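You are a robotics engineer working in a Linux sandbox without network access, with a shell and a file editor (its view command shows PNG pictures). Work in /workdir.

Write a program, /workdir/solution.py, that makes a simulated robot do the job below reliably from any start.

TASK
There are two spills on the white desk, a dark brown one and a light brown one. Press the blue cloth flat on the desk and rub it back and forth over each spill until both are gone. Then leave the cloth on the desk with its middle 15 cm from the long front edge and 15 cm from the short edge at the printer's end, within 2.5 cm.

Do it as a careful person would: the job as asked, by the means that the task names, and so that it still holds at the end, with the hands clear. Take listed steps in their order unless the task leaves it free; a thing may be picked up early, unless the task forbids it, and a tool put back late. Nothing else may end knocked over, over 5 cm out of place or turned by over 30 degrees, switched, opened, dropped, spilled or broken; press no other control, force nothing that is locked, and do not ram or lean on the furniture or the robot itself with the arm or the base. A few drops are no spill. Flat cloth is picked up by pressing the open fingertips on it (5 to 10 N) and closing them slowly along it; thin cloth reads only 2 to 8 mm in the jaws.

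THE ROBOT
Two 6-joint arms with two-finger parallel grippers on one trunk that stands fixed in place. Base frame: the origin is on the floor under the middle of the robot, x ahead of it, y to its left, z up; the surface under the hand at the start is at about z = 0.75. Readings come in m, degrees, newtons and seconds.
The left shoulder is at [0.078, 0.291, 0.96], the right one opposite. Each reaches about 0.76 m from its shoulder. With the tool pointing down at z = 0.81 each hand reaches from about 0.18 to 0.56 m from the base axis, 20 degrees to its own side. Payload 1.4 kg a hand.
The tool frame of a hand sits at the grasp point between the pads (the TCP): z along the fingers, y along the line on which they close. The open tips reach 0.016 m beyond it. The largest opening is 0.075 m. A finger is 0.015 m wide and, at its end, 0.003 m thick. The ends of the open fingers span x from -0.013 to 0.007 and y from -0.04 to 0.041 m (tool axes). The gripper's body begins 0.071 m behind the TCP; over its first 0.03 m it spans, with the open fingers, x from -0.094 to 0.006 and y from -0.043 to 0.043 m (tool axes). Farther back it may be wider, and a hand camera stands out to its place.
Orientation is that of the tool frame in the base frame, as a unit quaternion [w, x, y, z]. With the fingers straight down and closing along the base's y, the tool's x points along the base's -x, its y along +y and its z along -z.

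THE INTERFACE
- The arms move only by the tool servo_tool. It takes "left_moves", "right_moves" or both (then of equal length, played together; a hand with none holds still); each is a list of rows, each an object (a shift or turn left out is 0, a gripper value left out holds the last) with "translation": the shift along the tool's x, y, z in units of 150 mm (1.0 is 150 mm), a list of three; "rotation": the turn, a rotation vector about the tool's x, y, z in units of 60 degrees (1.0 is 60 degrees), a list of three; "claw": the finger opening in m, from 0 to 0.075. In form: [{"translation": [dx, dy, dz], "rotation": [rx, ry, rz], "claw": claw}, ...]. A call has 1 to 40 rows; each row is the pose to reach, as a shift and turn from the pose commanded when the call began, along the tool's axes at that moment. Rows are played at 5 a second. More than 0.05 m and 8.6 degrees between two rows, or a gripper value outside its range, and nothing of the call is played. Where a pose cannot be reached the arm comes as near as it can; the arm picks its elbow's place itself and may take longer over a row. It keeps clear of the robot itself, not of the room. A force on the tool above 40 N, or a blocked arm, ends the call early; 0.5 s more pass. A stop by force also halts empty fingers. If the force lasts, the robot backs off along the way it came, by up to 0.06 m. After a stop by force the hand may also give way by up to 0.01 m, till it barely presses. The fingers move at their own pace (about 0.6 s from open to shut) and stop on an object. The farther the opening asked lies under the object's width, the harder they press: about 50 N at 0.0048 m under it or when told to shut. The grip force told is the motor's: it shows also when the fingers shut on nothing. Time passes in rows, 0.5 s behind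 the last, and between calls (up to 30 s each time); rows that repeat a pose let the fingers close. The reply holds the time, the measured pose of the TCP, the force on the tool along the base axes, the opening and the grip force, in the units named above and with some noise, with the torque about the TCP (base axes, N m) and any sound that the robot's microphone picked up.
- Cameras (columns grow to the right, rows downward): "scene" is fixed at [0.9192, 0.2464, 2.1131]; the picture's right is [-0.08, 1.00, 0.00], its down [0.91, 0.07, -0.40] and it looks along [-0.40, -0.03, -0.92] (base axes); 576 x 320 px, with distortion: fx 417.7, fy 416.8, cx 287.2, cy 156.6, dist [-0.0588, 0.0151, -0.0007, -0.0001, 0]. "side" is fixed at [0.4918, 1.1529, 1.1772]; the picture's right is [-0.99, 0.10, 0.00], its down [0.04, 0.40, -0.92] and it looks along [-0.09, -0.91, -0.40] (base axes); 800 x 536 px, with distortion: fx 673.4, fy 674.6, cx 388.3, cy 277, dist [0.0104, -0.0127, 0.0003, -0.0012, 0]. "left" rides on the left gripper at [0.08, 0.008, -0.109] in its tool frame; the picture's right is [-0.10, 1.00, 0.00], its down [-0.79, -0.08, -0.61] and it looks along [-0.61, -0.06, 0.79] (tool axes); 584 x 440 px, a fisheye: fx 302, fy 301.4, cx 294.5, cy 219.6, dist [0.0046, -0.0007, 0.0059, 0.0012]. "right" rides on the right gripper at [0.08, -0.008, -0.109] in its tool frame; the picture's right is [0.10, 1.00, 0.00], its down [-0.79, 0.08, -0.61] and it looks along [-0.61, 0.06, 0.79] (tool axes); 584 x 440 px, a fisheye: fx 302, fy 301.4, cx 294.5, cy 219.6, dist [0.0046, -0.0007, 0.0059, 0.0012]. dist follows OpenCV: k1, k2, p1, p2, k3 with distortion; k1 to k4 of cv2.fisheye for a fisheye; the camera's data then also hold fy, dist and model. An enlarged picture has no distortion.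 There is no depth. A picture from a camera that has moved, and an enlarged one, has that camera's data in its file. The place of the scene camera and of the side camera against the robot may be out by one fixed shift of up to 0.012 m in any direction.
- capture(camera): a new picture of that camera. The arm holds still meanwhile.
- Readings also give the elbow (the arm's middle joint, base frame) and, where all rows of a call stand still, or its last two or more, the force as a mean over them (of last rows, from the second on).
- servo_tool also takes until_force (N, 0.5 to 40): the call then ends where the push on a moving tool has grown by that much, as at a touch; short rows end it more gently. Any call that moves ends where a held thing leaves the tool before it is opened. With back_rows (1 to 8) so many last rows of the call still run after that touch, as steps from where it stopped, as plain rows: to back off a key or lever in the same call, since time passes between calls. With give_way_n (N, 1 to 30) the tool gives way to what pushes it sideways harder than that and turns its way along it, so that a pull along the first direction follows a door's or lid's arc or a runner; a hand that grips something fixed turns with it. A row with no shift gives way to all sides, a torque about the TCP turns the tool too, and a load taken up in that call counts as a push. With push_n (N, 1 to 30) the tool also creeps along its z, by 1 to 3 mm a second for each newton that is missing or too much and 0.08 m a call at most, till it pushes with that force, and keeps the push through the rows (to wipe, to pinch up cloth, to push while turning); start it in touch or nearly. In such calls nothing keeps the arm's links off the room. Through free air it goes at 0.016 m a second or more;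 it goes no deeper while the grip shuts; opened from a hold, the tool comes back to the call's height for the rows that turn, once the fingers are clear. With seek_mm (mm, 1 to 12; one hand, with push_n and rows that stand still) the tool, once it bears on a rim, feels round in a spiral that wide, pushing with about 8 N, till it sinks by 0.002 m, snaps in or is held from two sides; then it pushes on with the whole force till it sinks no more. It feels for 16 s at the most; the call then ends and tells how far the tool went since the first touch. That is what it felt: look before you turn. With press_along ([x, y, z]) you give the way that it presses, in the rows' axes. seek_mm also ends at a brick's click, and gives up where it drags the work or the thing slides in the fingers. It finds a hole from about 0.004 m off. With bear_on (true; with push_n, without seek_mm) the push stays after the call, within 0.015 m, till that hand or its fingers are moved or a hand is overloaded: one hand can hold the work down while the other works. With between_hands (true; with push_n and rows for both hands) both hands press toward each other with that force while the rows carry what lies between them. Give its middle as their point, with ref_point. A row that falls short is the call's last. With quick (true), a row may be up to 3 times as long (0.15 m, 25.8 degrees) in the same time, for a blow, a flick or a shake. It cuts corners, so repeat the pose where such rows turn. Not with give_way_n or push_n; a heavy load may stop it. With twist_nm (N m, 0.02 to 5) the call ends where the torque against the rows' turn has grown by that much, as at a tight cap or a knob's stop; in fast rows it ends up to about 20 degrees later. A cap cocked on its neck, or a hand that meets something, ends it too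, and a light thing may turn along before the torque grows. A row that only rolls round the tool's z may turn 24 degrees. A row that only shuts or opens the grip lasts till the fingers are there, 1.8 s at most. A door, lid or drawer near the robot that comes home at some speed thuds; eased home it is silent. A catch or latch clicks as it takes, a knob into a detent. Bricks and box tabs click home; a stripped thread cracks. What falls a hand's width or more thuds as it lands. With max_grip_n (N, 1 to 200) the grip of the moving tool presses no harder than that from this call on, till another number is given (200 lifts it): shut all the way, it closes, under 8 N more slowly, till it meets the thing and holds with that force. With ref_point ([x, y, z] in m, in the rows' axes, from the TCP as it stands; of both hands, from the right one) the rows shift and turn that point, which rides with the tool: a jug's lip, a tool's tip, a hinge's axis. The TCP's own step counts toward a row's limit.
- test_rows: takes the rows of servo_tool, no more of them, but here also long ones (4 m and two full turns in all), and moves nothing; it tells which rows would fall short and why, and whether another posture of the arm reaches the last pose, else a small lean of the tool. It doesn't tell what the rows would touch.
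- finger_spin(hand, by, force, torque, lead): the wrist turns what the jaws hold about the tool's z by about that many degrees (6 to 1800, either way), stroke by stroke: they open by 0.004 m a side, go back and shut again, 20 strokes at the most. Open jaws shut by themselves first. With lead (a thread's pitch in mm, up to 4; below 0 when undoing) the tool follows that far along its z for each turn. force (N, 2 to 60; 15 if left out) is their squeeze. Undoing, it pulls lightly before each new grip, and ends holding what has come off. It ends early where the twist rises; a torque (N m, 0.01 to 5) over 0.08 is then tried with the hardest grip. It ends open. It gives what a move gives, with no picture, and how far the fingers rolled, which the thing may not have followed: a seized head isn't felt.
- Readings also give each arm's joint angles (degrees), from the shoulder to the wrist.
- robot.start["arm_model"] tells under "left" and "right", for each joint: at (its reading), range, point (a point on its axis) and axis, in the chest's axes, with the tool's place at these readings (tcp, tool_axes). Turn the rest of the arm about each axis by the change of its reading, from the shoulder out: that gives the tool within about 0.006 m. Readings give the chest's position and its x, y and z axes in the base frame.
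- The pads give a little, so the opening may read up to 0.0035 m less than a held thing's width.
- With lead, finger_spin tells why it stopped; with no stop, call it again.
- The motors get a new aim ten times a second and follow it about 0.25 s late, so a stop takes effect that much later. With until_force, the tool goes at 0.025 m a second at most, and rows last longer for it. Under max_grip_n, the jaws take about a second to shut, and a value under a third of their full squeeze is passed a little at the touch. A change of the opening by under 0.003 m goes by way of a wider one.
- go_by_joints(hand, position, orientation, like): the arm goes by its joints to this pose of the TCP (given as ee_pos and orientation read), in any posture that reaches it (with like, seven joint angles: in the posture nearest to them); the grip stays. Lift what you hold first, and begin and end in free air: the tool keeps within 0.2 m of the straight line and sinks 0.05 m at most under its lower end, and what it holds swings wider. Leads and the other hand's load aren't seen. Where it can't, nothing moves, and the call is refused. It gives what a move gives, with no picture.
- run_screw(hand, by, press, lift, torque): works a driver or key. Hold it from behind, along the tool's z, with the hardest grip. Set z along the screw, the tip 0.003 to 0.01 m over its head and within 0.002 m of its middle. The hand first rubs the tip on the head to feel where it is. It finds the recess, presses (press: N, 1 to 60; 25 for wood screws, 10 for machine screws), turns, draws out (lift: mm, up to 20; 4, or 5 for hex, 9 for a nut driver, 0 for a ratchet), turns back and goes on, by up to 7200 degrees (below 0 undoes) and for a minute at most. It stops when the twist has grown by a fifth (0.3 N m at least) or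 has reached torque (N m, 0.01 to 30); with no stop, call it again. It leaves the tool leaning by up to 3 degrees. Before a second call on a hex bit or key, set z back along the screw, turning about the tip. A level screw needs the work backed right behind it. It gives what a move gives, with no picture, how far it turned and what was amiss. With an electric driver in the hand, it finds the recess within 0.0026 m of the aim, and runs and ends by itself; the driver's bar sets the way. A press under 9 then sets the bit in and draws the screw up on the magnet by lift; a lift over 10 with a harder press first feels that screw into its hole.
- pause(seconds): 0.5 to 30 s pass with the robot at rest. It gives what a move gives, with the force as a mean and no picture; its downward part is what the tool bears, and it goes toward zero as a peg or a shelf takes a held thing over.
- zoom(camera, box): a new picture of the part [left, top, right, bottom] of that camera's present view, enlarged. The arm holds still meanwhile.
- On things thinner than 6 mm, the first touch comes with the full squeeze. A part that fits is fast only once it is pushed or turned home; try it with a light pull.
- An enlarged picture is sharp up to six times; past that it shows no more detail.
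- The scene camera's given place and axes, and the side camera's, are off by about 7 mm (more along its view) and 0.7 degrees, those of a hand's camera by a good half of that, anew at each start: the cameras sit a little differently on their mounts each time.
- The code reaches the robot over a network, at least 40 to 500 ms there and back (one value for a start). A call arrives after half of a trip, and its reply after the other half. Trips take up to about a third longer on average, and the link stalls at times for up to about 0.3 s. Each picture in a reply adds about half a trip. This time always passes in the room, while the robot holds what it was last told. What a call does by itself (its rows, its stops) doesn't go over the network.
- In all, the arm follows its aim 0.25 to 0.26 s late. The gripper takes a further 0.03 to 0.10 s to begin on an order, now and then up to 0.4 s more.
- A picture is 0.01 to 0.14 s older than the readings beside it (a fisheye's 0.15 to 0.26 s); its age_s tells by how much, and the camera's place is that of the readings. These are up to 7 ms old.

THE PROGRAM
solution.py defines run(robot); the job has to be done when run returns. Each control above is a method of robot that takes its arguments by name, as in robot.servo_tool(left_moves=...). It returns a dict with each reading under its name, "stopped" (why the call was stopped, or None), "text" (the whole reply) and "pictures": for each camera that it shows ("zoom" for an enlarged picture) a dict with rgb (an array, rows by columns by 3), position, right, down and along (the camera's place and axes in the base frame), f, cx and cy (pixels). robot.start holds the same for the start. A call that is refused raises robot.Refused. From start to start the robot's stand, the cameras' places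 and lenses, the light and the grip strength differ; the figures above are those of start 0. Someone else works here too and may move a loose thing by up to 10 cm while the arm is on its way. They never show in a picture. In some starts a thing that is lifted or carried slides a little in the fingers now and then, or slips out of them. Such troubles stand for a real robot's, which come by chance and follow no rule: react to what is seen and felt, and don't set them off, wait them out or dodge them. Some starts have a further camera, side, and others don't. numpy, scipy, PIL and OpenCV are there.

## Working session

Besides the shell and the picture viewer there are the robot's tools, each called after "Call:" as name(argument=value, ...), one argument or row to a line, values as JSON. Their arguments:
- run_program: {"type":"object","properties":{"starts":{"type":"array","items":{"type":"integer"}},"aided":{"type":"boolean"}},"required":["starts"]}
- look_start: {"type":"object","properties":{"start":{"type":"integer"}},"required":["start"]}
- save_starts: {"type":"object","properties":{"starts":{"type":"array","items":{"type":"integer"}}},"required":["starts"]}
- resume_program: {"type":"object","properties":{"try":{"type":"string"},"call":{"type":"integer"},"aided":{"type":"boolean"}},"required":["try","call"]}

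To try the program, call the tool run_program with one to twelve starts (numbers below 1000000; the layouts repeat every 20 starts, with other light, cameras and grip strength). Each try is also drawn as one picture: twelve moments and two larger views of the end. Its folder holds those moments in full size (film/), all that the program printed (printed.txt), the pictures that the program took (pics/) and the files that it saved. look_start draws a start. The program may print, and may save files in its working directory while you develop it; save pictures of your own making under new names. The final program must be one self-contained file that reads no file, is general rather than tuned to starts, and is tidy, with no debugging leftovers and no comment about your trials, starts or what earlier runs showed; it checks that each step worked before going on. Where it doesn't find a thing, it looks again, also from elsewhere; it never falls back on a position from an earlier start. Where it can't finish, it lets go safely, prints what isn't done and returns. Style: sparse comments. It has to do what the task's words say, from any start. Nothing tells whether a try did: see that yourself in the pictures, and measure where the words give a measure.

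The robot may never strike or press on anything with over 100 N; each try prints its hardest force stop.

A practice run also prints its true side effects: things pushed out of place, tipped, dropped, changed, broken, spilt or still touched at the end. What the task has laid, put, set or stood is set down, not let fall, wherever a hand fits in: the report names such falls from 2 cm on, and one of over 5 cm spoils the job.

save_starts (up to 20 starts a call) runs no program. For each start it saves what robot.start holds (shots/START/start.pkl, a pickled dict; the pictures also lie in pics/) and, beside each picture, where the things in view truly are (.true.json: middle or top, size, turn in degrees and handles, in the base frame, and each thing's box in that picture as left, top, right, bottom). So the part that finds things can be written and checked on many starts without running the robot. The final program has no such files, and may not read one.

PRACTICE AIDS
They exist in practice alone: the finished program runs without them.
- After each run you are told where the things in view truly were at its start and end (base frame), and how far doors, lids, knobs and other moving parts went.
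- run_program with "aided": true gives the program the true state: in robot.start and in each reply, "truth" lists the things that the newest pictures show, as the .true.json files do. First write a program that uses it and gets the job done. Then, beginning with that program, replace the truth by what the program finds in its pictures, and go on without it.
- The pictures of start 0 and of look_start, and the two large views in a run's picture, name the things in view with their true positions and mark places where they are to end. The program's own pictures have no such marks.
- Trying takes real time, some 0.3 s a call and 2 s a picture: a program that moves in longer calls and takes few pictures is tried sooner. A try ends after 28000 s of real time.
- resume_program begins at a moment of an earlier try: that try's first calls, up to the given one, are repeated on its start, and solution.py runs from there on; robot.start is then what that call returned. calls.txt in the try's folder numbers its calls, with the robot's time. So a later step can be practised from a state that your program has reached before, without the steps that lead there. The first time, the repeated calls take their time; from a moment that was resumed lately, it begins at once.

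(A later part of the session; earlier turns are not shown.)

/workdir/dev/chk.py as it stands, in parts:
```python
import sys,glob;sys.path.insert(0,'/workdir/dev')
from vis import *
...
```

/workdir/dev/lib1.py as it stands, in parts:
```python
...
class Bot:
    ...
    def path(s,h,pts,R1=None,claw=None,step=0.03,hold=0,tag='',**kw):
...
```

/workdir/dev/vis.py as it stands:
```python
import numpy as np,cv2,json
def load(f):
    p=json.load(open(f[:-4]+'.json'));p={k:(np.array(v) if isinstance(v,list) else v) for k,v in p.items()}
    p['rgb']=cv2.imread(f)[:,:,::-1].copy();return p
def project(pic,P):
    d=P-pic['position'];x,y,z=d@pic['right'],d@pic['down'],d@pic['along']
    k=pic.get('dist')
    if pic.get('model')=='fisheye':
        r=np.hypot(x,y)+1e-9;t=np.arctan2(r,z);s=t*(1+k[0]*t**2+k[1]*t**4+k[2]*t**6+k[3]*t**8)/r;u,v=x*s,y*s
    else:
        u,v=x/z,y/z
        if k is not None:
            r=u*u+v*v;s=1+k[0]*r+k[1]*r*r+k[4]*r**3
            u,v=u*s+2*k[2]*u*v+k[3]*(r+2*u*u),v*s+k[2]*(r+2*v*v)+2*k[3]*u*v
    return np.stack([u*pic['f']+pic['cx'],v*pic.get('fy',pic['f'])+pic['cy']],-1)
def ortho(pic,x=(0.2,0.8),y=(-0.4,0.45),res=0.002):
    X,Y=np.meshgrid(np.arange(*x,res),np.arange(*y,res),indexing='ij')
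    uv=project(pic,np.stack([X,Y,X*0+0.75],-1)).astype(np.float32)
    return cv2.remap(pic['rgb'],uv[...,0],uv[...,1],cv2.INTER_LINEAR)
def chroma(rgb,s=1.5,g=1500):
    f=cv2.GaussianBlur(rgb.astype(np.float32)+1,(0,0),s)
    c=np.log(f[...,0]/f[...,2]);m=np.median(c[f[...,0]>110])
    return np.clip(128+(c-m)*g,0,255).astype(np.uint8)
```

```bash
cd /workdir && cat solution.py
```

```text
"""Wipe two spills off the desk with the cloth and leave the cloth by the desk's corner.

The cloth is never lifted: a fingertip presses it near its leading edge and slides it, so it stays flat.
"""
import cv2
import numpy as np
from scipy import ndimage
from scipy.spatial.transform import Rotation

DESK_Z = 0.75
EDGE_GAP = 0.15
GOAL_TOLERANCE = 0.025

CELL = 0.002
ORIGIN = np.array([0.14, -0.60])
GRID = ORIGIN + CELL * np.moveaxis(np.mgrid[:410, :700], 0, -1)

JOINTS = [0, 1, 3, 4, 5, 6]
STIFFNESS = np.array([80.0, 80.0, 80.0, 20.0, 10.0, 10.0])  # N m / rad
TIP = np.array([0.006, 0.0, 0.016])  # from the TCP, tool axes
WRIST = np.array([-0.049, 0.0, -0.256])  # from the tips, tool axes
WRIST_REACH = 0.48
EASY_REACH, FULL_REACH = 0.56, 0.63  # of the tips, from the arm's base axis
OPEN, NARROW = 0.075, 0.015

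PUSH_N = 6.0
FRICTION = 0.45
ROCK_DEG = 9.0
SLACK = 0.005  # the hand's way before the cloth follows


class Trouble(Exception):
    """A step did not work."""


def unit(v):
    return v / (np.linalg.norm(v) + 1e-12)


def depth_in(mask):
    return cv2.distanceTransform(mask.astype(np.uint8), cv2.DIST_L2, 5) * CELL


def grow(mask, by):
    return depth_in(~mask) <= by


def blobs(mask, least, most):
    """Connected parts of a mask whose area lies in the given range (m^2)."""
    _, labels, stats, _ = cv2.connectedComponentsWithStats(mask.astype(np.uint8))
    areas = stats[:, cv2.CC_STAT_AREA] * CELL ** 2
    return [labels == i for i, area in enumerate(areas) if i and least <= area <= most]


def middle(mask):
    return GRID[mask].mean(0)


def hull(mask):
    out = np.zeros(mask.shape, np.uint8)
    cv2.fillConvexPoly(out, cv2.convexHull(cv2.findNonZero(mask.astype(np.uint8))), 1)
    return out > 0


def shifted(mask, by):
    return ndimage.shift(mask, np.round(by / CELL), order=0)


def disc(centre, radius):
    return np.linalg.norm(GRID - centre, axis=2) < radius


def project(pic, points):
    """Pixel columns and rows of base-frame points; points behind the camera get -1."""
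    x, y, z = ((points - pic["position"]) @ pic[axis] for axis in ("right", "down", "along"))
    k = pic.get("dist")
    if pic.get("model") == "fisheye":
        r = np.hypot(x, y) + 1e-9
        t = np.arctan2(r, z)
        s = t * (1 + k[0] * t ** 2 + k[1] * t ** 4 + k[2] * t ** 6 + k[3] * t ** 8) / r
        u, v = x * s, y * s
    else:
        u, v = x / np.maximum(z, 1e-3), y / np.maximum(z, 1e-3)
        if k is not None:
            r = np.minimum(u * u + v * v, 2.5)
            s = 1 + k[0] * r + k[1] * r ** 2 + k[4] * r ** 3
            u, v = (u * s + 2 * k[2] * u * v + k[3] * (r + 2 * u * u),
                    v * s + 2 * k[3] * u * v + k[2] * (r + 2 * v * v))
    u, v = u * pic["f"] + pic["cx"], v * pic.get("fy", pic["f"]) + pic["cy"]
    return np.where(z > 0, u, -1).astype(np.float32), np.where(z > 0, v, -1).astype(np.float32)


class View:
    """A picture laid onto the desk's plane, with its colours taken relative to the desk's."""

    def __init__(self, pic, level=DESK_Z, hidden=None):
        u, v = project(pic, np.dstack([GRID, np.full(GRID.shape[:2], level)]))
        rows, columns = pic["rgb"].shape[:2]
        self.seen = (u > 1) & (u < columns - 2) & (v > 1) & (v < rows - 2)
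        self.seen[[0, -1], :] = self.seen[:, [0, -1]] = False
        if hidden is not None:
            self.seen &= cv2.remap(hidden, u, v, cv2.INTER_NEAREST) == 0
        (ux, uy), (vx, vy) = np.gradient(u), np.gradient(v)
        self.detail = np.abs(ux * vy - uy * vx) * self.seen  # pixels per cell
        rgb = cv2.remap(cv2.GaussianBlur(pic["rgb"].astype(np.float32), (0, 0), 0.7), u, v, cv2.INTER_LINEAR)
        logs = np.log(rgb + 10)
        weakest = rgb.min(2) * self.seen
        brightest = np.percentile(weakest[self.seen], 95) if self.seen.any() else 0
        red, green, blue = np.moveaxis(logs - np.median(logs[weakest >= 0.8 * brightest], 0), 2, 0)
        self.light = green
        self.brown = red - blue
        self.blue = self.seen & (green - red > 0.13) & (blue - red > 0.13)
        self.stained = self.seen & (self.brown > np.where(red > -0.35, 0.15, 0.4)) & (red > -1.2)
        self.white = self.seen & ~self.blue & ~self.stained & (green > -0.6)

    def white_around(self, mask):
        ring = grow(mask, 0.02) & ~grow(mask, 0.008) & self.seen
        return self.white[ring].mean() if ring.any() else 0.0

    def cloth(self):
        """Mask of the cloth, if it lies in plain view."""
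        blue = ndimage.binary_fill_holes(self.blue)
        broad = [blue & grow(core, 0.036) for core in blobs(depth_in(blue) > 0.025, 0.0015, 0.03)]
        found = [m for m in broad if self.white_around(m) > 0.6 and self.seen[grow(m, 0.004)].all()]
        return max(found, key=np.sum, default=None)

    def brown_patches(self):
        joined = depth_in(grow(self.stained, 0.008)) > 0.008
        return [m for m in map(hull, blobs(joined, 4e-4, 0.015)) if self.white_around(m) > 0.8]

    def residue(self, region):
        """Mask of the drops and faint smears on the bare desk within a region."""
        bare = depth_in(self.white | self.stained) > 0.008
        weight = (bare & self.white).astype(np.float32)
        usual = (cv2.GaussianBlur(self.brown * weight, (0, 0), 15)
                 / (cv2.GaussianBlur(weight, (0, 0), 15) + 1e-6))
        tinted = bare & (cv2.GaussianBlur(self.brown, (0, 0), 1) - usual > 0.04)
        marks = [m for m in blobs(tinted, 2e-5, 0.03) if region[m].mean() > 0.5 and self.white_around(m) > 0.75]
        return np.any(marks, 0) if marks else np.zeros_like(bare)

    def desk_edge(self, desk, axis):
        """Inward normal and offset of the desk's edge on the low side of a base axis."""
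        step = np.roll(self.light, -3, axis) - np.roll(self.light, 3, axis)
        first = desk & (np.cumsum(desk, axis) == 1) & (depth_in(self.seen) > 0.012)
        step = np.where(ndimage.maximum_filter1d(first, 9, axis), step, 0)
        slope = np.gradient(np.exp(self.light), axis=axis) * (step > 0.25)
        points = GRID[(slope == slope.max(axis, keepdims=True)) & (slope > 0)]
        if len(points) < 60:
            return None
        best = points[:0]
        for angle in np.radians(np.arange(-25, 25, 0.5) + 90 * axis):
            offsets = points @ [np.cos(angle), np.sin(angle)]
            close = np.abs(offsets[::4, None] - offsets) < 0.003
            best = max(best, points[close[close.sum(1).argmax()]], key=len)
        if len(best) < 60:
            return None
        normal = np.linalg.svd(best - best.mean(0), full_matrices=False)[2][1]
        normal *= np.sign(normal[axis])
        return normal, normal @ best.mean(0)

    def goal(self):
        """The place EDGE_GAP from the front edge and from the short edge at the printer's end, on the right."""
        tops = blobs(depth_in(self.white) > 0.01, 0.03, np.inf)
        if not tops:
            return None
        desk = grow(max(tops, key=lambda m: np.exp(3 * self.light[m]).sum()), 0.012) & self.white
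        edges = [self.desk_edge(desk, axis) for axis in (0, 1)]
        if None in edges or abs(edges[0][0] @ edges[1][0]) > 0.12:
            return None
        goal = np.linalg.solve([e[0] for e in edges], [e[1] + EDGE_GAP for e in edges])
        around = self.seen & disc(goal, EDGE_GAP - 0.01)
        return goal if (desk | self.blue)[around].sum() > 0.8 * around.sum() else None

    def shift_of(self, cloth, region):
        """How far a known outline of the cloth has to move to fit what is seen in a region; None if it doesn't."""
        blue, bare = self.blue & region, (self.white | self.stained) & region
        span = 35
        evidence = np.pad((blue.astype(np.float32) - bare) * self.detail, span)
        fit = cv2.GaussianBlur(cv2.matchTemplate(evidence, cloth.astype(np.float32), cv2.TM_CCORR), (0, 0), 2)
        shift = (np.array(np.unravel_index(fit.argmax(), fit.shape)) - span) * CELL
        return shift if blue.sum() * CELL ** 2 > 0.002 and fit.max() > 0.65 * self.detail[blue].sum() else None


class Arm:
    """One arm, steered by the point between its fingertips."""

    def __init__(self, robot, name):
        self.robot, self.name, self.readings = robot, name, robot.start
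        model = robot.start["arm_model"][name]
        chest = np.array(robot.start["chest axes"])
        self.home = np.radians(model["at"])[JOINTS]
        self.limits = np.radians(model["range"])[JOINTS].T
        self.pivots = np.array(model["point"])[JOINTS] @ chest + robot.start["chest position"]
        self.axes = [unit(a) for a in np.array(model["axis"])[JOINTS] @ chest]
        self.base = self.pivots[0, :2]
        self.home_pose = self.command = self.pose()
        self.offset = np.zeros(2)  # from places in the overview to this hand's readings
        self.level = DESK_Z
        self.pressing = self.parked = False
        self.place = self.command[0][:2]
        self.set_stance(0)

    def set_stance(self, yaw, claw=OPEN, rock=0.0, spin=0.0):
        self.yaw, self.claw, self.rock, self.spin = yaw, claw, rock, spin

    def radius(self, place):
        return np.linalg.norm(place - self.base)

    def bearing(self, place):
        return np.degrees(np.arctan2(*(place - self.base)[::-1]))

    def pose(self):
        turn = Rotation.from_quat(np.roll(self.readings[self.name + "_orientation"], -1)).as_matrix()
        return np.array(self.readings[self.name + "_ee_pos"]) + turn @ TIP, turn

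    def lower_tip(self, turn):
        return -np.sign(self.rock) * turn[:, 1] * self.claw / 2

    def fingertip(self):
        point, turn = self.pose()
        return point + self.lower_tip(turn)

    def forward(self, angles):
        """Pose and Jacobian at these joint angles."""
        turn, shift, pivots, axes = np.eye(3), np.zeros(3), [], []
        for axis, pivot, angle in zip(self.axes, self.pivots, angles - self.home):
            pivots.append(turn @ pivot + shift)
            axes.append(turn @ axis)
            joint = cv2.Rodrigues(axis * angle)[0]
            shift, turn = shift + turn @ (pivot - joint @ pivot), turn @ joint
        point = turn @ self.home_pose[0] + shift
        return point, turn @ self.home_pose[1], np.hstack([np.cross(axes, point - pivots), axes]).T

    def inverse(self, point, turn):
        angles = self.home
        for _ in range(50):
            at, at_turn, jacobian = self.forward(angles)
            error = np.r_[point - at, cv2.Rodrigues(turn @ at_turn.T)[0].ravel()]
            if np.linalg.norm(error) < 2e-4:
                return angles
            step = np.linalg.solve(jacobian.T @ jacobian + 1e-5 * np.eye(6), jacobian.T @ error)
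            angles = np.clip(angles + step * min(1, 0.4 / np.abs(step).max()), *self.limits)
        raise Trouble(f"the {self.name} hand cannot reach {point.round(2)}")

    def orientation(self, place):
        """The present stance, leaning outward just enough to reach a place on the desk."""
        spun = Rotation.from_euler("z", self.spin, degrees=True).as_matrix() @ np.diag([-1.0, 1.0, -1.0])
        for lean in range(12, 53 if self.spin else 39):
            yaw = self.yaw + np.clip((lean - 26) / 16, 0, 1) * (self.bearing(place) - self.yaw)
            turn = Rotation.from_euler("ZXY", [yaw, self.rock, -lean], degrees=True).as_matrix() @ spun
            wrist = np.r_[place, DESK_Z] + turn @ WRIST
            out = self.radius(wrist[:2]) - self.radius(self.pivots[1, :2])
            if np.hypot(out, wrist[2] - self.pivots[1, 2]) < WRIST_REACH:
                break
        return turn

    def over(self, spot):
        """The hand's place at which its lower fingertip is over a spot."""
        place = spot
        for _ in range(8):
            place = (place + spot - self.lower_tip(self.orientation(place))[:2]) / 2
        return place

    def loaded(self, place, push, way=(0.0, 0.0)):
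        """The command under which the soft joints keep the tips at a place while they push and slide."""
        angles = self.inverse(np.r_[place, self.level], self.orientation(place))
        force = push * np.r_[-FRICTION * np.array(way), 1]
        return self.forward(angles - self.forward(angles)[2][:3].T @ force / STIFFNESS)[:2]

    def play(self, poses):
        path = [self.command]
        for point, turn in poses:
            last, last_turn = path[-1]
            swing = cv2.Rodrigues(last_turn.T @ turn)[0]
            count = int(max(np.linalg.norm(point - last) / 0.035, np.linalg.norm(swing) / 0.12)) + 1
            path += [(last + (point - last) * t, last_turn @ cv2.Rodrigues(swing * t)[0])
                     for t in np.arange(1, count + 1) / count]
        for first in range(1, len(path), 40):
            part = path[first:first + 40]
            last, last_turn = self.command
            rows = [{"translation": ((last_turn.T @ (point - turn @ TIP - last) + TIP) / 0.15).tolist(),
                     "rotation": (Rotation.from_matrix(last_turn.T @ turn).as_rotvec(degrees=True) / 60).tolist(),
                     "claw": self.claw} for point, turn in part]
            self.readings = self.robot.servo_tool(**{self.name + "_moves": rows})
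            self.command = part[-1]
            if self.readings["stopped"]:
                self.command, self.pressing = self.pose(), False
                raise Trouble(f"the {self.name} arm was stopped: {self.readings['stopped']}")
        if not self.pressing and np.linalg.norm(self.pose()[0] - self.command[0]) > 0.03:
            self.command = self.pose()
            raise Trouble(f"the {self.name} hand did not get where it was sent")

    def hover(self, place, height):
        pose = np.r_[place, DESK_Z + height], self.orientation(place)
        self.inverse(*pose)
        self.place, self.parked = place, False
        self.play([pose, pose])

    def press(self, spot):
        """Set the lower fingertip down on a spot and load it till the desk bears it."""
        self.place = self.over(spot)
        turn = self.orientation(self.place)
        self.level = DESK_Z + 0.006 - self.lower_tip(turn)[2]
        poses = [(np.r_[self.place, self.level + h], turn) for h in (0.035, 0.035, 0.02, 0.01, 0.0)]
        poses += [self.loaded(self.place, PUSH_N * share) for share in (0.25, 0.5, 0.75)]
        self.pressing = True
        self.play(poses)
        while self.level > DESK_Z - 0.03:
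            self.level = self.pose()[0][2]
            self.play([self.loaded(self.place, PUSH_N)])
            if self.level - self.pose()[0][2] < 0.004:
                return
        raise Trouble("the fingertips found no desk to press on")

    def slide(self, place, speed):
        way = unit(place - self.place)
        length = np.linalg.norm(place - self.place)
        places = np.linspace(self.place, place, int(length / (0.2 * speed)) + 2)
        for part in np.array_split(places, int(length / 0.11) + 1):
            self.level = self.pose()[0][2]
            self.play([self.loaded(p, PUSH_N, way) for p in part])
            self.place = part[-1]

    def lift(self):
        """Take the load off, then go straight up."""
        point, turn = self.pose()
        poses = [(point + [0, 0, h], turn) for h in (0.0, 0.012)] if self.pressing else []
        self.place, self.pressing = point[:2], False
        if point[2] < DESK_Z + 0.06:
            self.play(poses + [(np.r_[self.place, DESK_Z + 0.075], turn)])

    def park(self):
        """Swing aside, out of the way of the other arm and of the scene camera."""
        if not self.parked:
            self.lift()
            place = self.base + [0.21, 0.15 * np.sign(self.base[1])]
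            self.set_stance(self.bearing(place))
            self.hover(place, 0.2)
            self.parked = True

    def look(self):
        pic = self.robot.capture(camera=self.name)["pictures"][self.name]
        point, turn = self.pose()
        half = self.claw / 2
        parts = [[(x, side * (half + y), z) for x in (-0.019, 0.001)
                  for y, z in ((0, 0), (0.004, 0), (0, -0.087), (0.03, -0.087))] for side in (-1, 1)]
        parts.append([(x, y, z) for x, z in ((-0.1, -0.08), (0, -0.087), (0, -0.16)) for y in (-0.065, 0, 0.065)])
        gripper = np.zeros(pic["rgb"].shape[:2], np.uint8)
        for corners in parts:
            pixels = np.column_stack(project(pic, point + np.array(corners) @ turn.T))
            cv2.fillConvexPoly(gripper, cv2.convexHull(pixels.astype(np.int32)), 1)
        gripper = cv2.dilate(gripper, cv2.getStructuringElement(cv2.MORPH_ELLIPSE, (25, 25)))
        return View(pic, self.fingertip()[2] if self.pressing else DESK_Z, gripper)

    def look_at(self, place, height=0.17):
        self.set_stance(self.bearing(place))
        self.hover(self.base + unit(place - self.base) * np.clip(self.radius(place) - 0.06, 0.24, 0.42), height)
        return self.look()

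    def on_cloth(self, view):
        near = disc(self.fingertip()[:2], 0.022)
        return view.blue[near].sum() > 2 * (view.white | view.stained)[near].sum()

    def press_cloth(self, cloth, spot):
        """Press a fingertip on a spot of the cloth, guided by the hand's own camera."""
        self.hover(self.over(spot + self.offset), 0.07)
        shift = self.look().shift_of(cloth, disc(self.fingertip()[:2], 0.14))
        if shift is None or np.linalg.norm(shift) > 0.06:
            raise Trouble("the cloth is not where it was seen")
        for allowed in (0.011, 0.014, 0.03):
            self.press(spot + shift)
            view, tip = self.look(), self.fingertip()[:2]
            seen = view.shift_of(cloth, disc(tip, 0.105))
            if seen is None:
                break
            miss = spot + seen - tip
            if np.linalg.norm(miss) < allowed and self.on_cloth(view):
                self.offset = seen
                return
            shift = shift + miss
            self.lift()
        raise Trouble("the fingertip did not land well on the cloth")


def leading_spot(cloth, way, farthest=0.1):
    """The spot farthest ahead of the cloth's middle that is still well inside its edge."""
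    spots = middle(cloth) + np.arange(0, farthest, CELL)[:, None] * way
    depth = ndimage.map_coordinates(depth_in(cloth), ((spots - ORIGIN) / CELL).T, order=1)
    return spots[depth >= min(0.024, depth.max())][-1]


class Job:
    def __init__(self, robot):
        self.robot = robot
        self.arms = [Arm(robot, "left"), Arm(robot, "right")]
        self.spills = []  # each one's mask, and the arm whose camera measured it
        self.dirty = []  # masks of what is still to be wiped
        self.clean = False
        self.cloth = self.goal = self.miss = None

    def park(self, but=None):
        for arm in sorted(self.arms, key=lambda a: not a.pressing):
            if arm is not but:
                arm.park()

    def nearest(self, place):
        return min(self.arms, key=lambda arm: arm.radius(place))

    def close_view(self, arm, place, height=0.17):
        self.park(but=arm)
        arm.lift()
        return arm.look_at(place, height)

    def views(self):
        """The overview first; then, for as long as they are asked for, the hands' views along the desk."""
        self.park()
        for _ in range(2):
            yield View(self.robot.capture(camera="scene")["pictures"]["scene"])
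        for y in (-0.2, -0.05, 0.1, 0.3, 0.5):
            for place in np.array([[0.37, y], [0.5, y]]):
                yield self.close_view(self.nearest(place), place, 0.22)

    def find(self, what, *finders):
        for view in self.views():
            found = [finder(view) for finder in finders]
            if all(f is not None for f in found):
                return found
        raise Trouble(f"{what} could not be found")

    def find_cloth(self):
        if self.cloth is None:
            self.cloth, = self.find("the cloth", View.cloth)
        return self.cloth

    def is_known(self, patch):
        return any(np.linalg.norm(middle(patch) - middle(spill)) < 0.07 for spill, _ in self.spills)

    def confirm_spill(self, patch):
        """A brown patch that keeps its outline when seen from elsewhere lies flat on the desk."""
        arm = self.nearest(middle(patch))
        for other in self.close_view(arm, middle(patch)).brown_patches():
            shift = middle(other) - middle(patch)
            moved = shifted(patch, shift)
            same = np.linalg.norm(shift) < 0.07 and (moved & other).sum() > 0.65 * (moved | other).sum()
            if same and not self.is_known(other):
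                if not self.spills:
                    arm.offset = shift
                self.spills.append((other, arm))
                self.dirty.append(other)
                return

    def find_spills(self):
        for view in self.views():
            for patch in sorted(view.brown_patches(), key=lambda m: middle(m)[0]):
                if self.nearest(middle(patch)).radius(middle(patch)) < FULL_REACH and not self.is_known(patch):
                    self.confirm_spill(patch)
                if len(self.spills) == 2:
                    return
        raise Trouble("a spill could not be found")

    def pull(self, cloth, target):
        """Slide the cloth by its leading edge toward a target, as far as one hand can take it."""
        move = target - middle(cloth)
        spot = leading_spot(cloth, unit(move))
        options = []
        for arm in self.arms:
            places = np.linspace(spot, spot + move, 21) + arm.offset
            radii = np.array([arm.radius(p) for p in places])
            share = (np.cumprod(radii <= max(EASY_REACH, radii[0])).sum() - 1) / 20
            if radii[0] < FULL_REACH and share > 0.1:
                options.append((share, -radii.max(), arm))
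        if options:
            share, _, arm = max(options, key=lambda option: option[:2])
            move = move * share
        else:
            arm = self.nearest(middle(cloth))
            move = 0.1 * unit(arm.base - middle(cloth))
            spot = leading_spot(cloth, unit(move))
        # With its camera turned to the side the hand can lean farther and so reach farther.
        spin = -90 * np.sign(arm.base[1]) if arm.radius(spot + arm.offset) > FULL_REACH else 0
        arm.set_stance(arm.bearing(max(spot, spot + move, key=arm.radius)), NARROW, spin=spin)
        self.take(arm, cloth, spot)
        arm.slide(arm.place + move + SLACK * unit(move), min(0.05, np.linalg.norm(move) + SLACK))
        arm.lift()

    def take(self, arm, cloth, spot):
        self.park(but=arm)
        self.cloth = self.miss = None
        arm.press_cloth(cloth, spot)

    def bring(self, target, good_enough):
        for _ in range(6):
            cloth = self.find_cloth()
            if good_enough(middle(cloth)):
                return cloth
            self.pull(cloth, target)
        raise Trouble("the cloth does not follow the hand")

    def wipe(self, stain):
        """Slide the pressed cloth onto a stain and rub it back and forth along the desk."""
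        place, half = middle(stain), np.ptp(GRID[stain], axis=0) / 2
        spill, arm = min(self.spills, key=lambda s: np.linalg.norm(middle(s[0]) - place))
        lanes = np.array([0, -1, 0, 1])
        if stain is not spill:
            # Stray drops are wiped from near their spill's line, clear of the desk's edge and of the things behind.
            place[0] = middle(spill)[0] + np.clip(place[0] - middle(spill)[0], -0.025, 0.025)
            arm, lanes = self.nearest(place), np.array([-1, 1])
        side = 1.0 if middle(self.find_cloth())[1] < place[1] else -1.0
        beside = place - arm.offset - [0, side * (half[1] + 0.105)]
        reach = max(EASY_REACH, arm.radius(beside) + 0.02)

        def lined_up(at):
            return abs(at[0] - beside[0]) < 0.03 + 0.25 * abs(at[1] - beside[1]) and arm.radius(at) < reach

        cloth = self.bring(beside, lined_up)
        # The open hand rocks onto whichever finger leads, so that the cloth is always pulled and never pushed.
        arm.set_stance(0, OPEN, rock=-side * ROCK_DEG)
        self.take(arm, cloth, leading_spot(cloth, np.array([0, side]), 0.052))
        stroke = max(0.045, half[1] + 0.01)
        for across in lanes * np.clip(half[0] - 0.018, 0.015, 0.03):
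            for way in (side, -side):
                arm.rock = -way * ROCK_DEG
                arm.slide(place + [across, way * stroke], 0.03)
            if not arm.on_cloth(arm.look()):
                raise Trouble("the cloth slipped from under the fingers")
        arm.lift()

    def inspect(self):
        """What is left at and around the spills' places."""
        left = np.zeros(GRID.shape[:2], bool)
        for spill, arm in self.spills:
            view = self.close_view(arm, middle(spill))
            if (view.white | view.stained)[spill].mean() < 0.9:
                raise Trouble("a spill's place is hidden")
            left |= view.residue((np.abs(GRID - middle(spill)) < [0.11, 0.16]).all(2))
        return [hull(m & left) for m in blobs(grow(left, 0.025), 0, np.inf)]

    def clean_desk(self):
        self.cloth, self.clean = None, False
        if self.goal is None:
            self.goal, = self.find("the desk's corner", View.goal)
        for _ in range(4):
            while self.dirty:
                cloth = middle(self.find_cloth())
                self.dirty.sort(key=lambda stain: np.linalg.norm(middle(stain) - cloth))
                self.wipe(self.dirty[0])
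                self.dirty.pop(0)
            self.bring(self.goal, lambda at: np.linalg.norm(at - self.goal) < 0.04)
            self.dirty = self.inspect()
            if not self.dirty:
                self.clean = True
                return

    def leave_cloth(self):
        for allowed in (0.008, 0.009, 0.01, 0.012, 0.015, 0.018, np.inf):
            cloth, goal = self.find("the cloth by the desk's corner", View.cloth, View.goal)
            self.miss = np.linalg.norm(goal - middle(cloth))
            if self.miss < allowed:
                return
            self.pull(cloth, goal)

    def attempt(self, step, tries):
        for _ in range(tries):
            try:
                return step()
            except (Trouble, self.robot.Refused) as trouble:
                print(f"{step.__name__}: {trouble}")

    def report(self):
        if len(self.spills) < 2:
            print(f"Not done: only {len(self.spills)} of the two spills were found.")
        if self.spills:
            print("No trace is left where the cloth wiped." if self.clean else "Not done: the desk is not clean.")
        if self.miss is None:
            print("Not done: the cloth is not known to lie at its place.")
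        else:
            verdict = "The" if self.miss < GOAL_TOLERANCE else "Not done: the"
            print(f"{verdict} cloth's middle lies {1000 * self.miss:.0f} mm from its place.")


def run(robot):
    job = Job(robot)
    for _ in range(2):  # the cloth may hide a spill until it has been moved
        job.attempt(job.find_spills, 2)
        job.attempt(job.clean_desk, 6)
        if len(job.spills) == 2:
            break
    job.attempt(job.leave_cloth, 4)
    job.attempt(job.park, 3)
    job.report()
```

View /workdir/m_a.png

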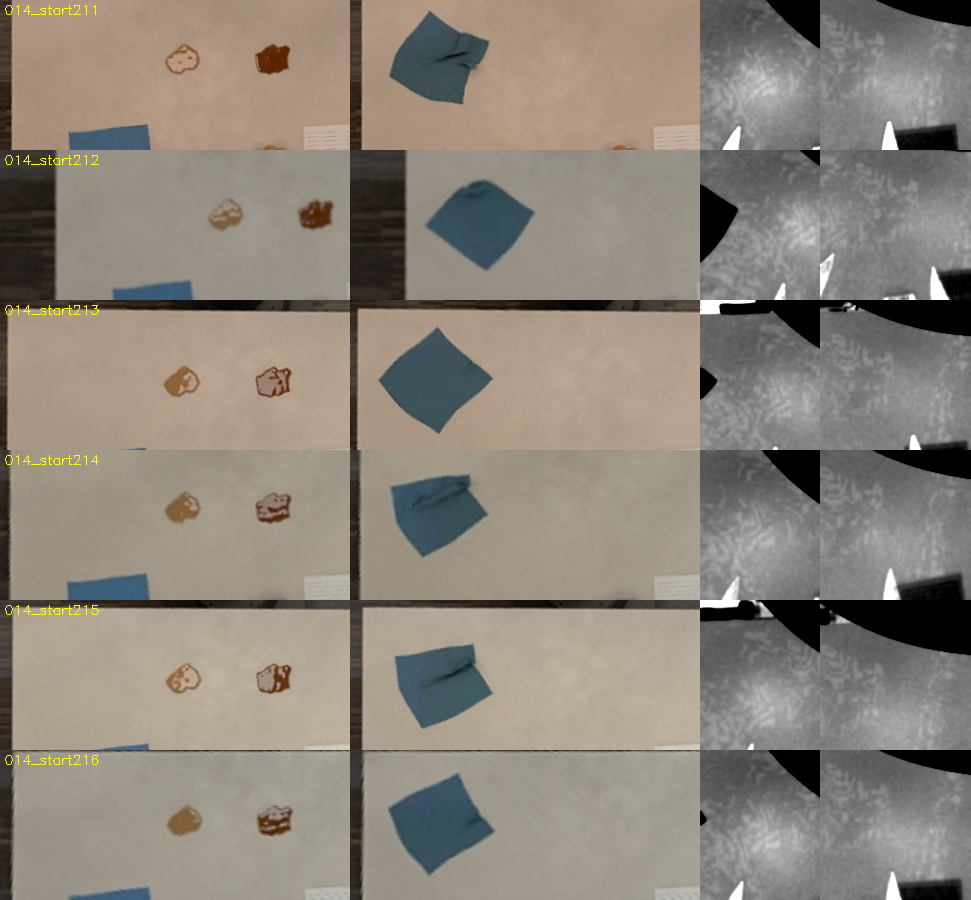

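View /workdir/m_b.png

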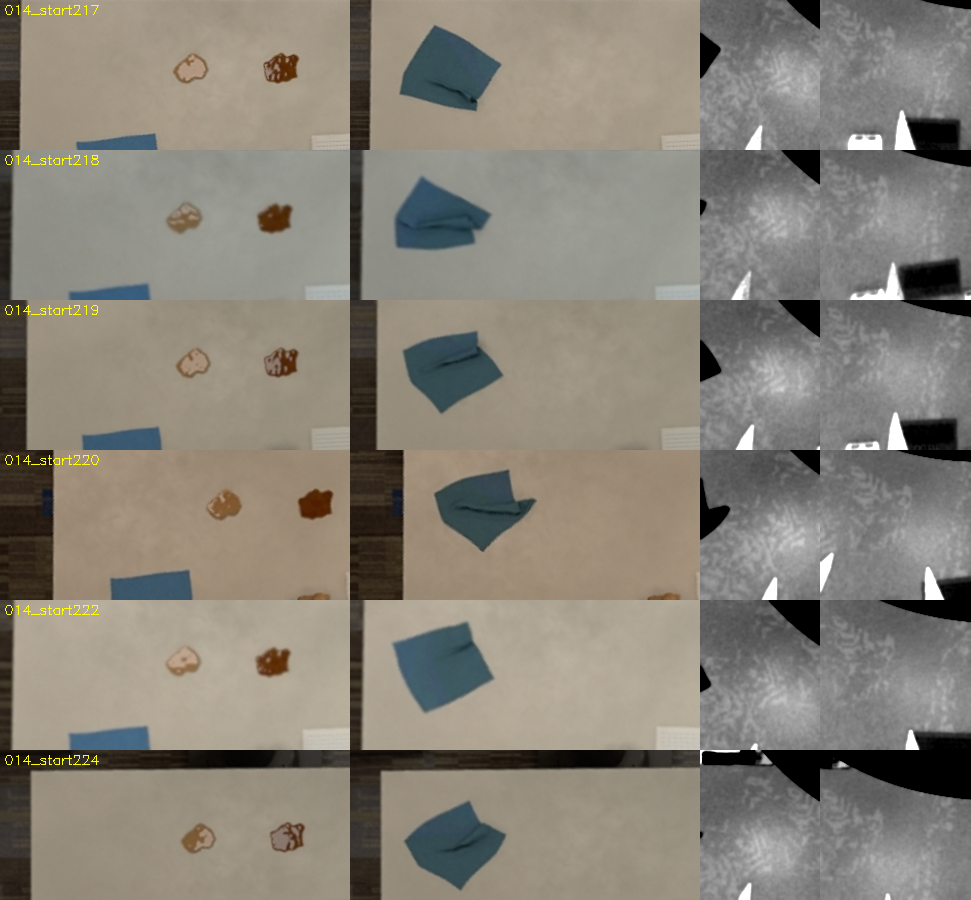

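```bash
cd /workdir && for s in 220 222; do echo == $s; ls runs/014_start$s runs/014_start$s/film; cat runs/014_start$s/printed.txt; ls runs/014_start$s/pics/*.png | xargs -n1 basename | tr '\n' ' '; echo; done; cat dev/mont.py
```

```text
== 220
runs/014_start220:
calls.txt
film
film.png
pics
printed.txt
solution.py

runs/014_start220/film:
00_0s.png
01_15s.png
02_29s.png
03_50s.png
04_87s.png
05_100s.png
06_132s.png
07_152s.png
08_183s.png
09_235s.png
10_259s.png
11_285s.png
No trace is left where the cloth wiped.
The cloth's middle lies 5 mm from its place.
000_left.png 000_right.png 000_scene.png 000_side.png 004_scene.png 006_left.png 008_left.png 011_scene.png 012_scene.png 014_right.png 018_right.png 026_scene.png 028_left.png 032_left.png 038_left.png 042_left.png 046_left.png 050_left.png 054_scene.png 056_left.png 060_left.png 067_left.png 071_left.png 075_left.png 079_left.png 083_scene.png 085_right.png 089_right.png 093_right.png 102_scene.png 104_left.png 106_left.png 108_left.png 112_left.png 121_left.png 124_left.png 128_scene.png 130_left.png 133_left.png 140_scene.png 142_right.png 145_right.png 150_scene.png 152_left.png 154_left.png 156_scene.png 
== 222
runs/014_start222:
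calls.txt
film
film.png
pics
printed.txt
solution.py

runs/014_start222/film:
00_0s.png
01_5s.png
02_13s.png
03_26s.png
04_45s.png
05_62s.png
06_80s.png
07_95s.png
08_120s.png
09_133s.png
10_155s.png
11_162s.png
No trace is left where the cloth wiped.
The cloth's middle lies 7 mm from its place.
000_left.png 000_right.png 000_scene.png 000_side.png 004_scene.png 006_left.png 008_left.png 011_scene.png 012_scene.png 014_right.png 018_right.png 024_scene.png 026_left.png 030_left.png 035_left.png 039_left.png 043_left.png 047_left.png 051_scene.png 053_left.png 057_left.png 064_left.png 068_left.png 072_left.png 076_left.png 079_scene.png 081_right.png 085_right.png 093_scene.png 095_left.png 097_left.png 099_scene.png 
import sys,glob,cv2,numpy as np,os
cols=int(sys.argv[1]);w=int(sys.argv[2]);fs=sys.argv[3:]
h=int(w*0.72);ims=[]
for f in fs:
    im=cv2.imread(f);s=min(w/im.shape[1],h/im.shape[0]);im=cv2.resize(im,None,fx=s,fy=s,interpolation=cv2.INTER_AREA if s<1 else cv2.INTER_CUBIC)[:h,:w]
    o=np.zeros((h,w,3),np.uint8);o[:im.shape[0],:im.shape[1]]=im
    p=f.split('/')
    cv2.putText(o,(p[1]+' ' if len(p)>2 else '')+p[-1][:-4],(4,16),0,0.5,(0,255,255),1);ims.append(o)
while len(ims)%cols: ims.append(np.zeros((h,w,3),np.uint8))
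cv2.imwrite('/workdir/m.png',np.vstack([np.hstack(ims[i:i+cols]) for i in range(0,len(ims),cols)]))
```

```bash
cd /workdir && p=runs/014_start222/pics && python3 dev/mont.py 3 480 $p/008_left.png $p/057_left.png $p/064_left.png $p/068_left.png $p/072_left.png $p/076_left.png $p/051_scene.png $p/079_scene.png $p/093_scene.png && cp m.png m_222.png && p=runs/014_start220/pics && python3 dev/mont.py 3 480 $p/083_scene.png $p/102_scene.png $p/104_left.png $p/106_left.png $p/121_left.png $p/124_left.png $p/152_left.png $p/154_left.png $p/156_scene.png && cp m.png m_220.png
```

```text
(no output)
```

View /workdir/m_222.png

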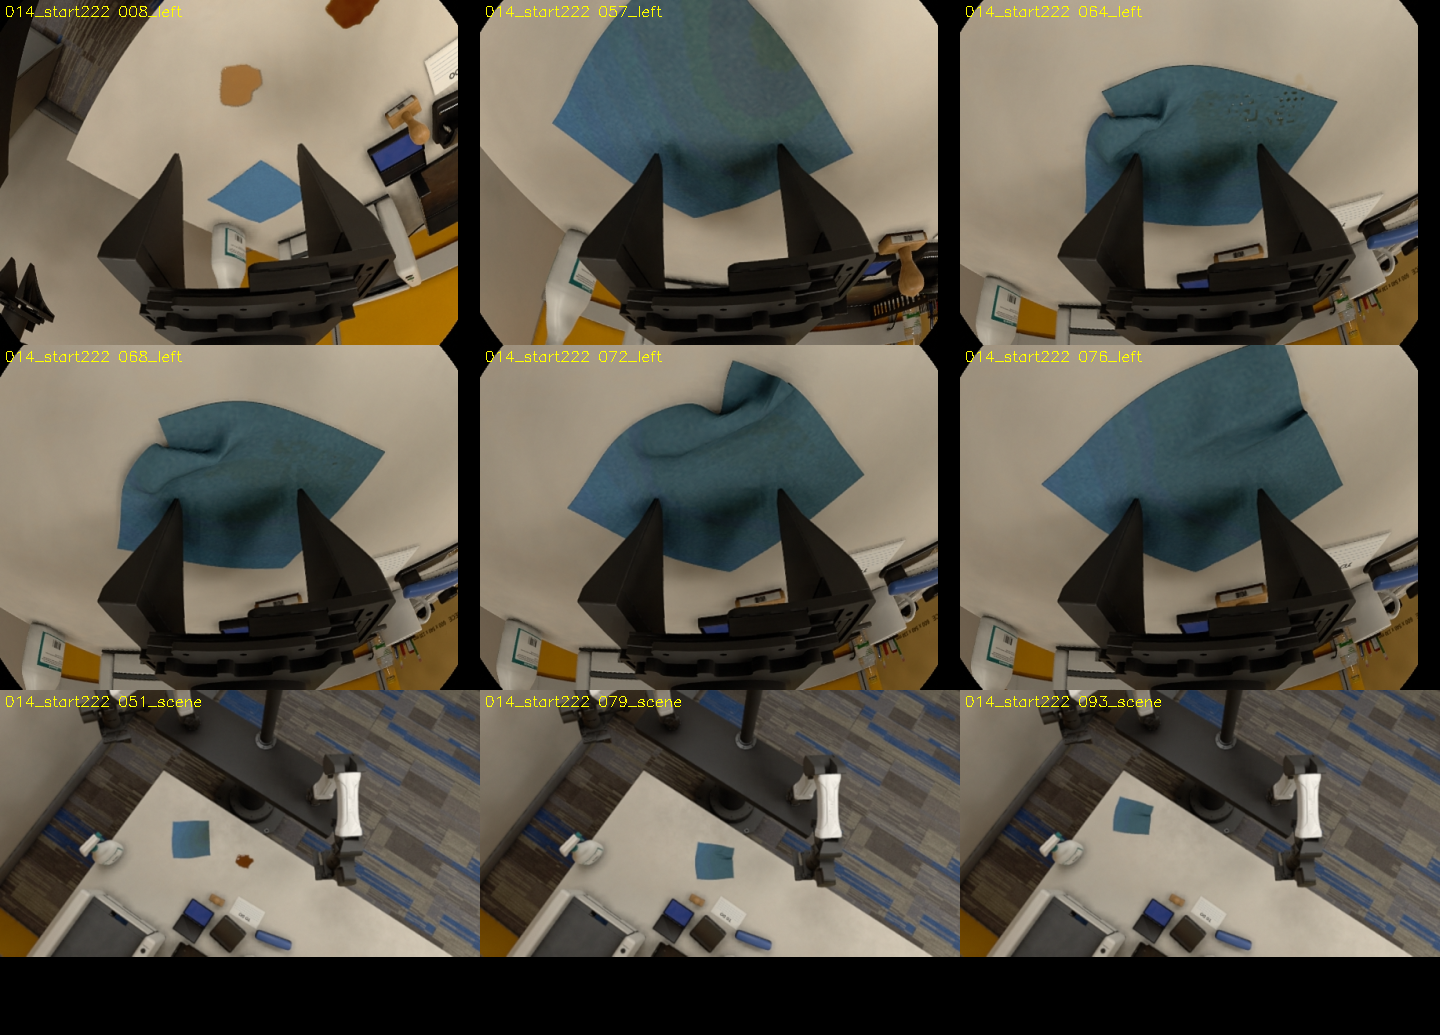

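View /workdir/m_220.png

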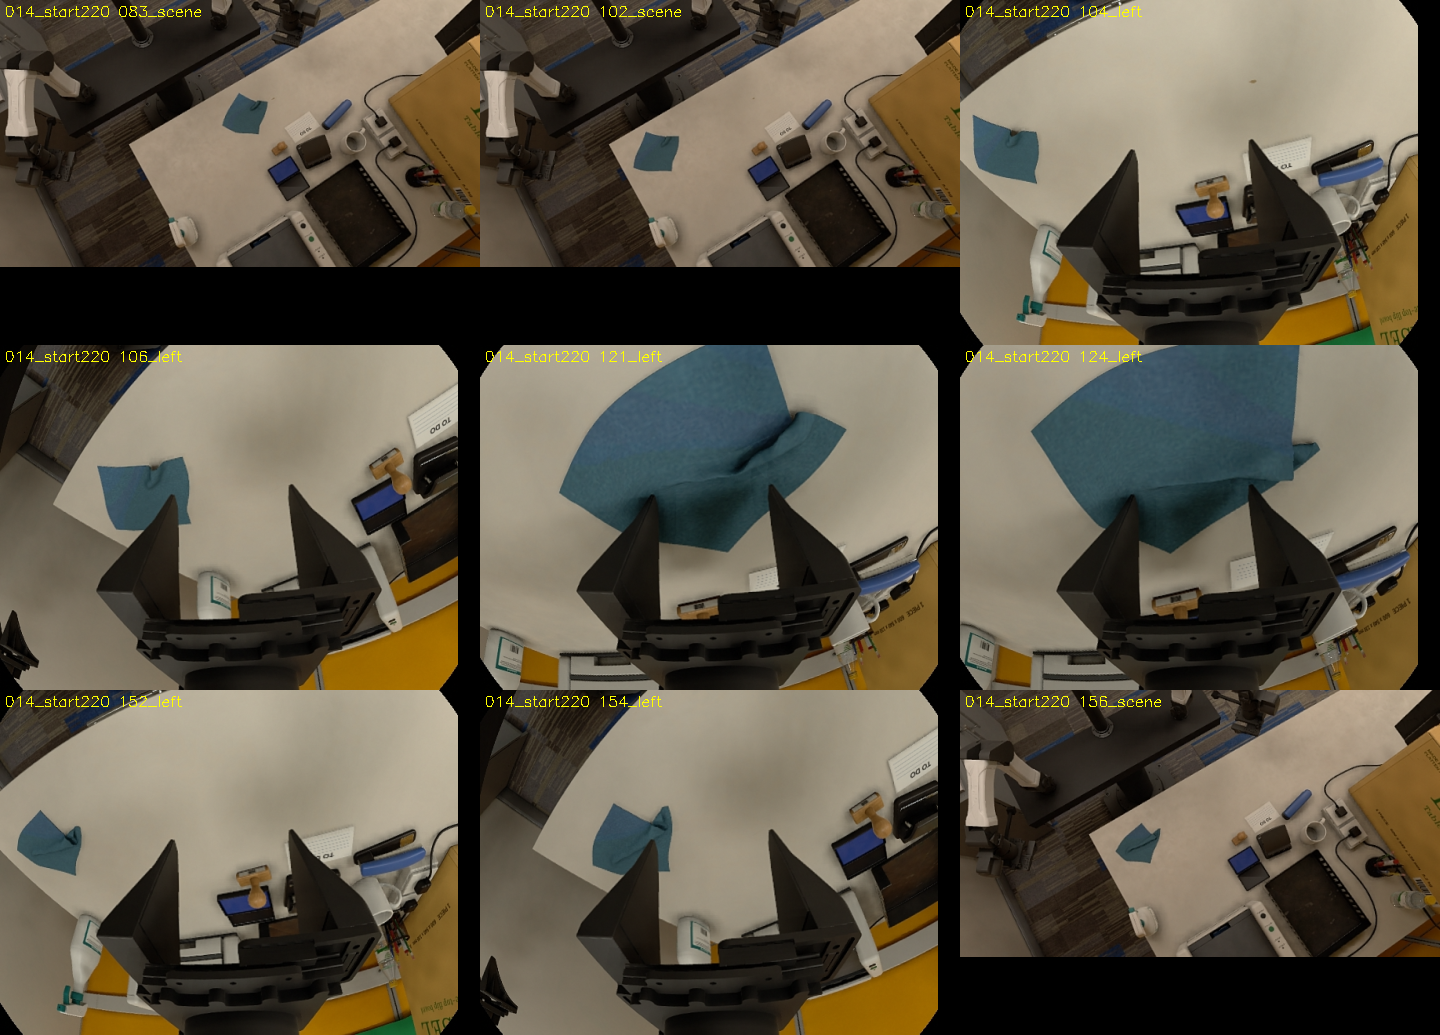

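```bash
cd /workdir && for r in runs/014_*; do cmp solution.py $r/solution.py || echo DIFF $r; done; echo compared; grep -nE "open\(|truth|imwrite|pickle|np\.load|np\.save" solution.py; python3 - <<'E'
import sys;sys.path.insert(0,'/workdir/dev')
from vis import *
p='/workdir/runs/014_start222/pics/'
t=[]
for n in ['004','024','051','079','099']:
    o=ortho(load(p+n+'_scene.png'),(0.44,0.68),(0.20,0.44),0.001).copy()
    cv2.line(o,(0,110),(239,110),(255,0,0),1)
    cv2.putText(o,n,(4,14),0,0.5,(255,255,0),1);t.append(o)
top=np.hstack(t)[:,:,::-1]
b=[]
for n in ['064','068','072','076']:
    im=cv2.imread(p+n+'_left.png')[200:350,400:584]
    im=cv2.resize(im,(top.shape[1]//4,245),interpolation=cv2.INTER_CUBIC);cv2.putText(im,n,(4,14),0,0.5,(0,255,255),1);b.append(im)
b=np.hstack(b)
cv2.imwrite('/workdir/m_card.png',np.vstack([top[:,:b.shape[1]],b]))
E
```

```text
compared
```

View /workdir/m_card.png

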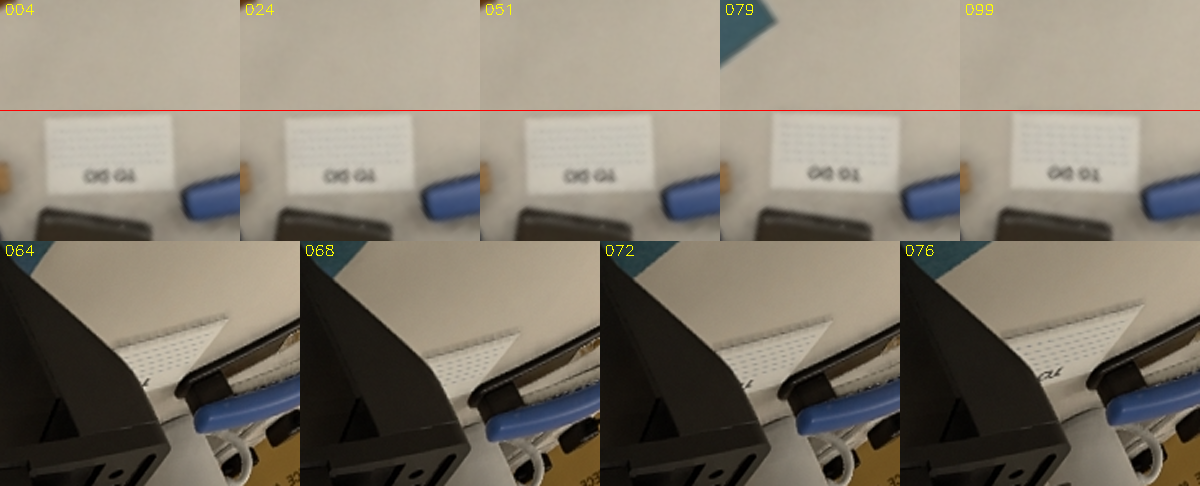

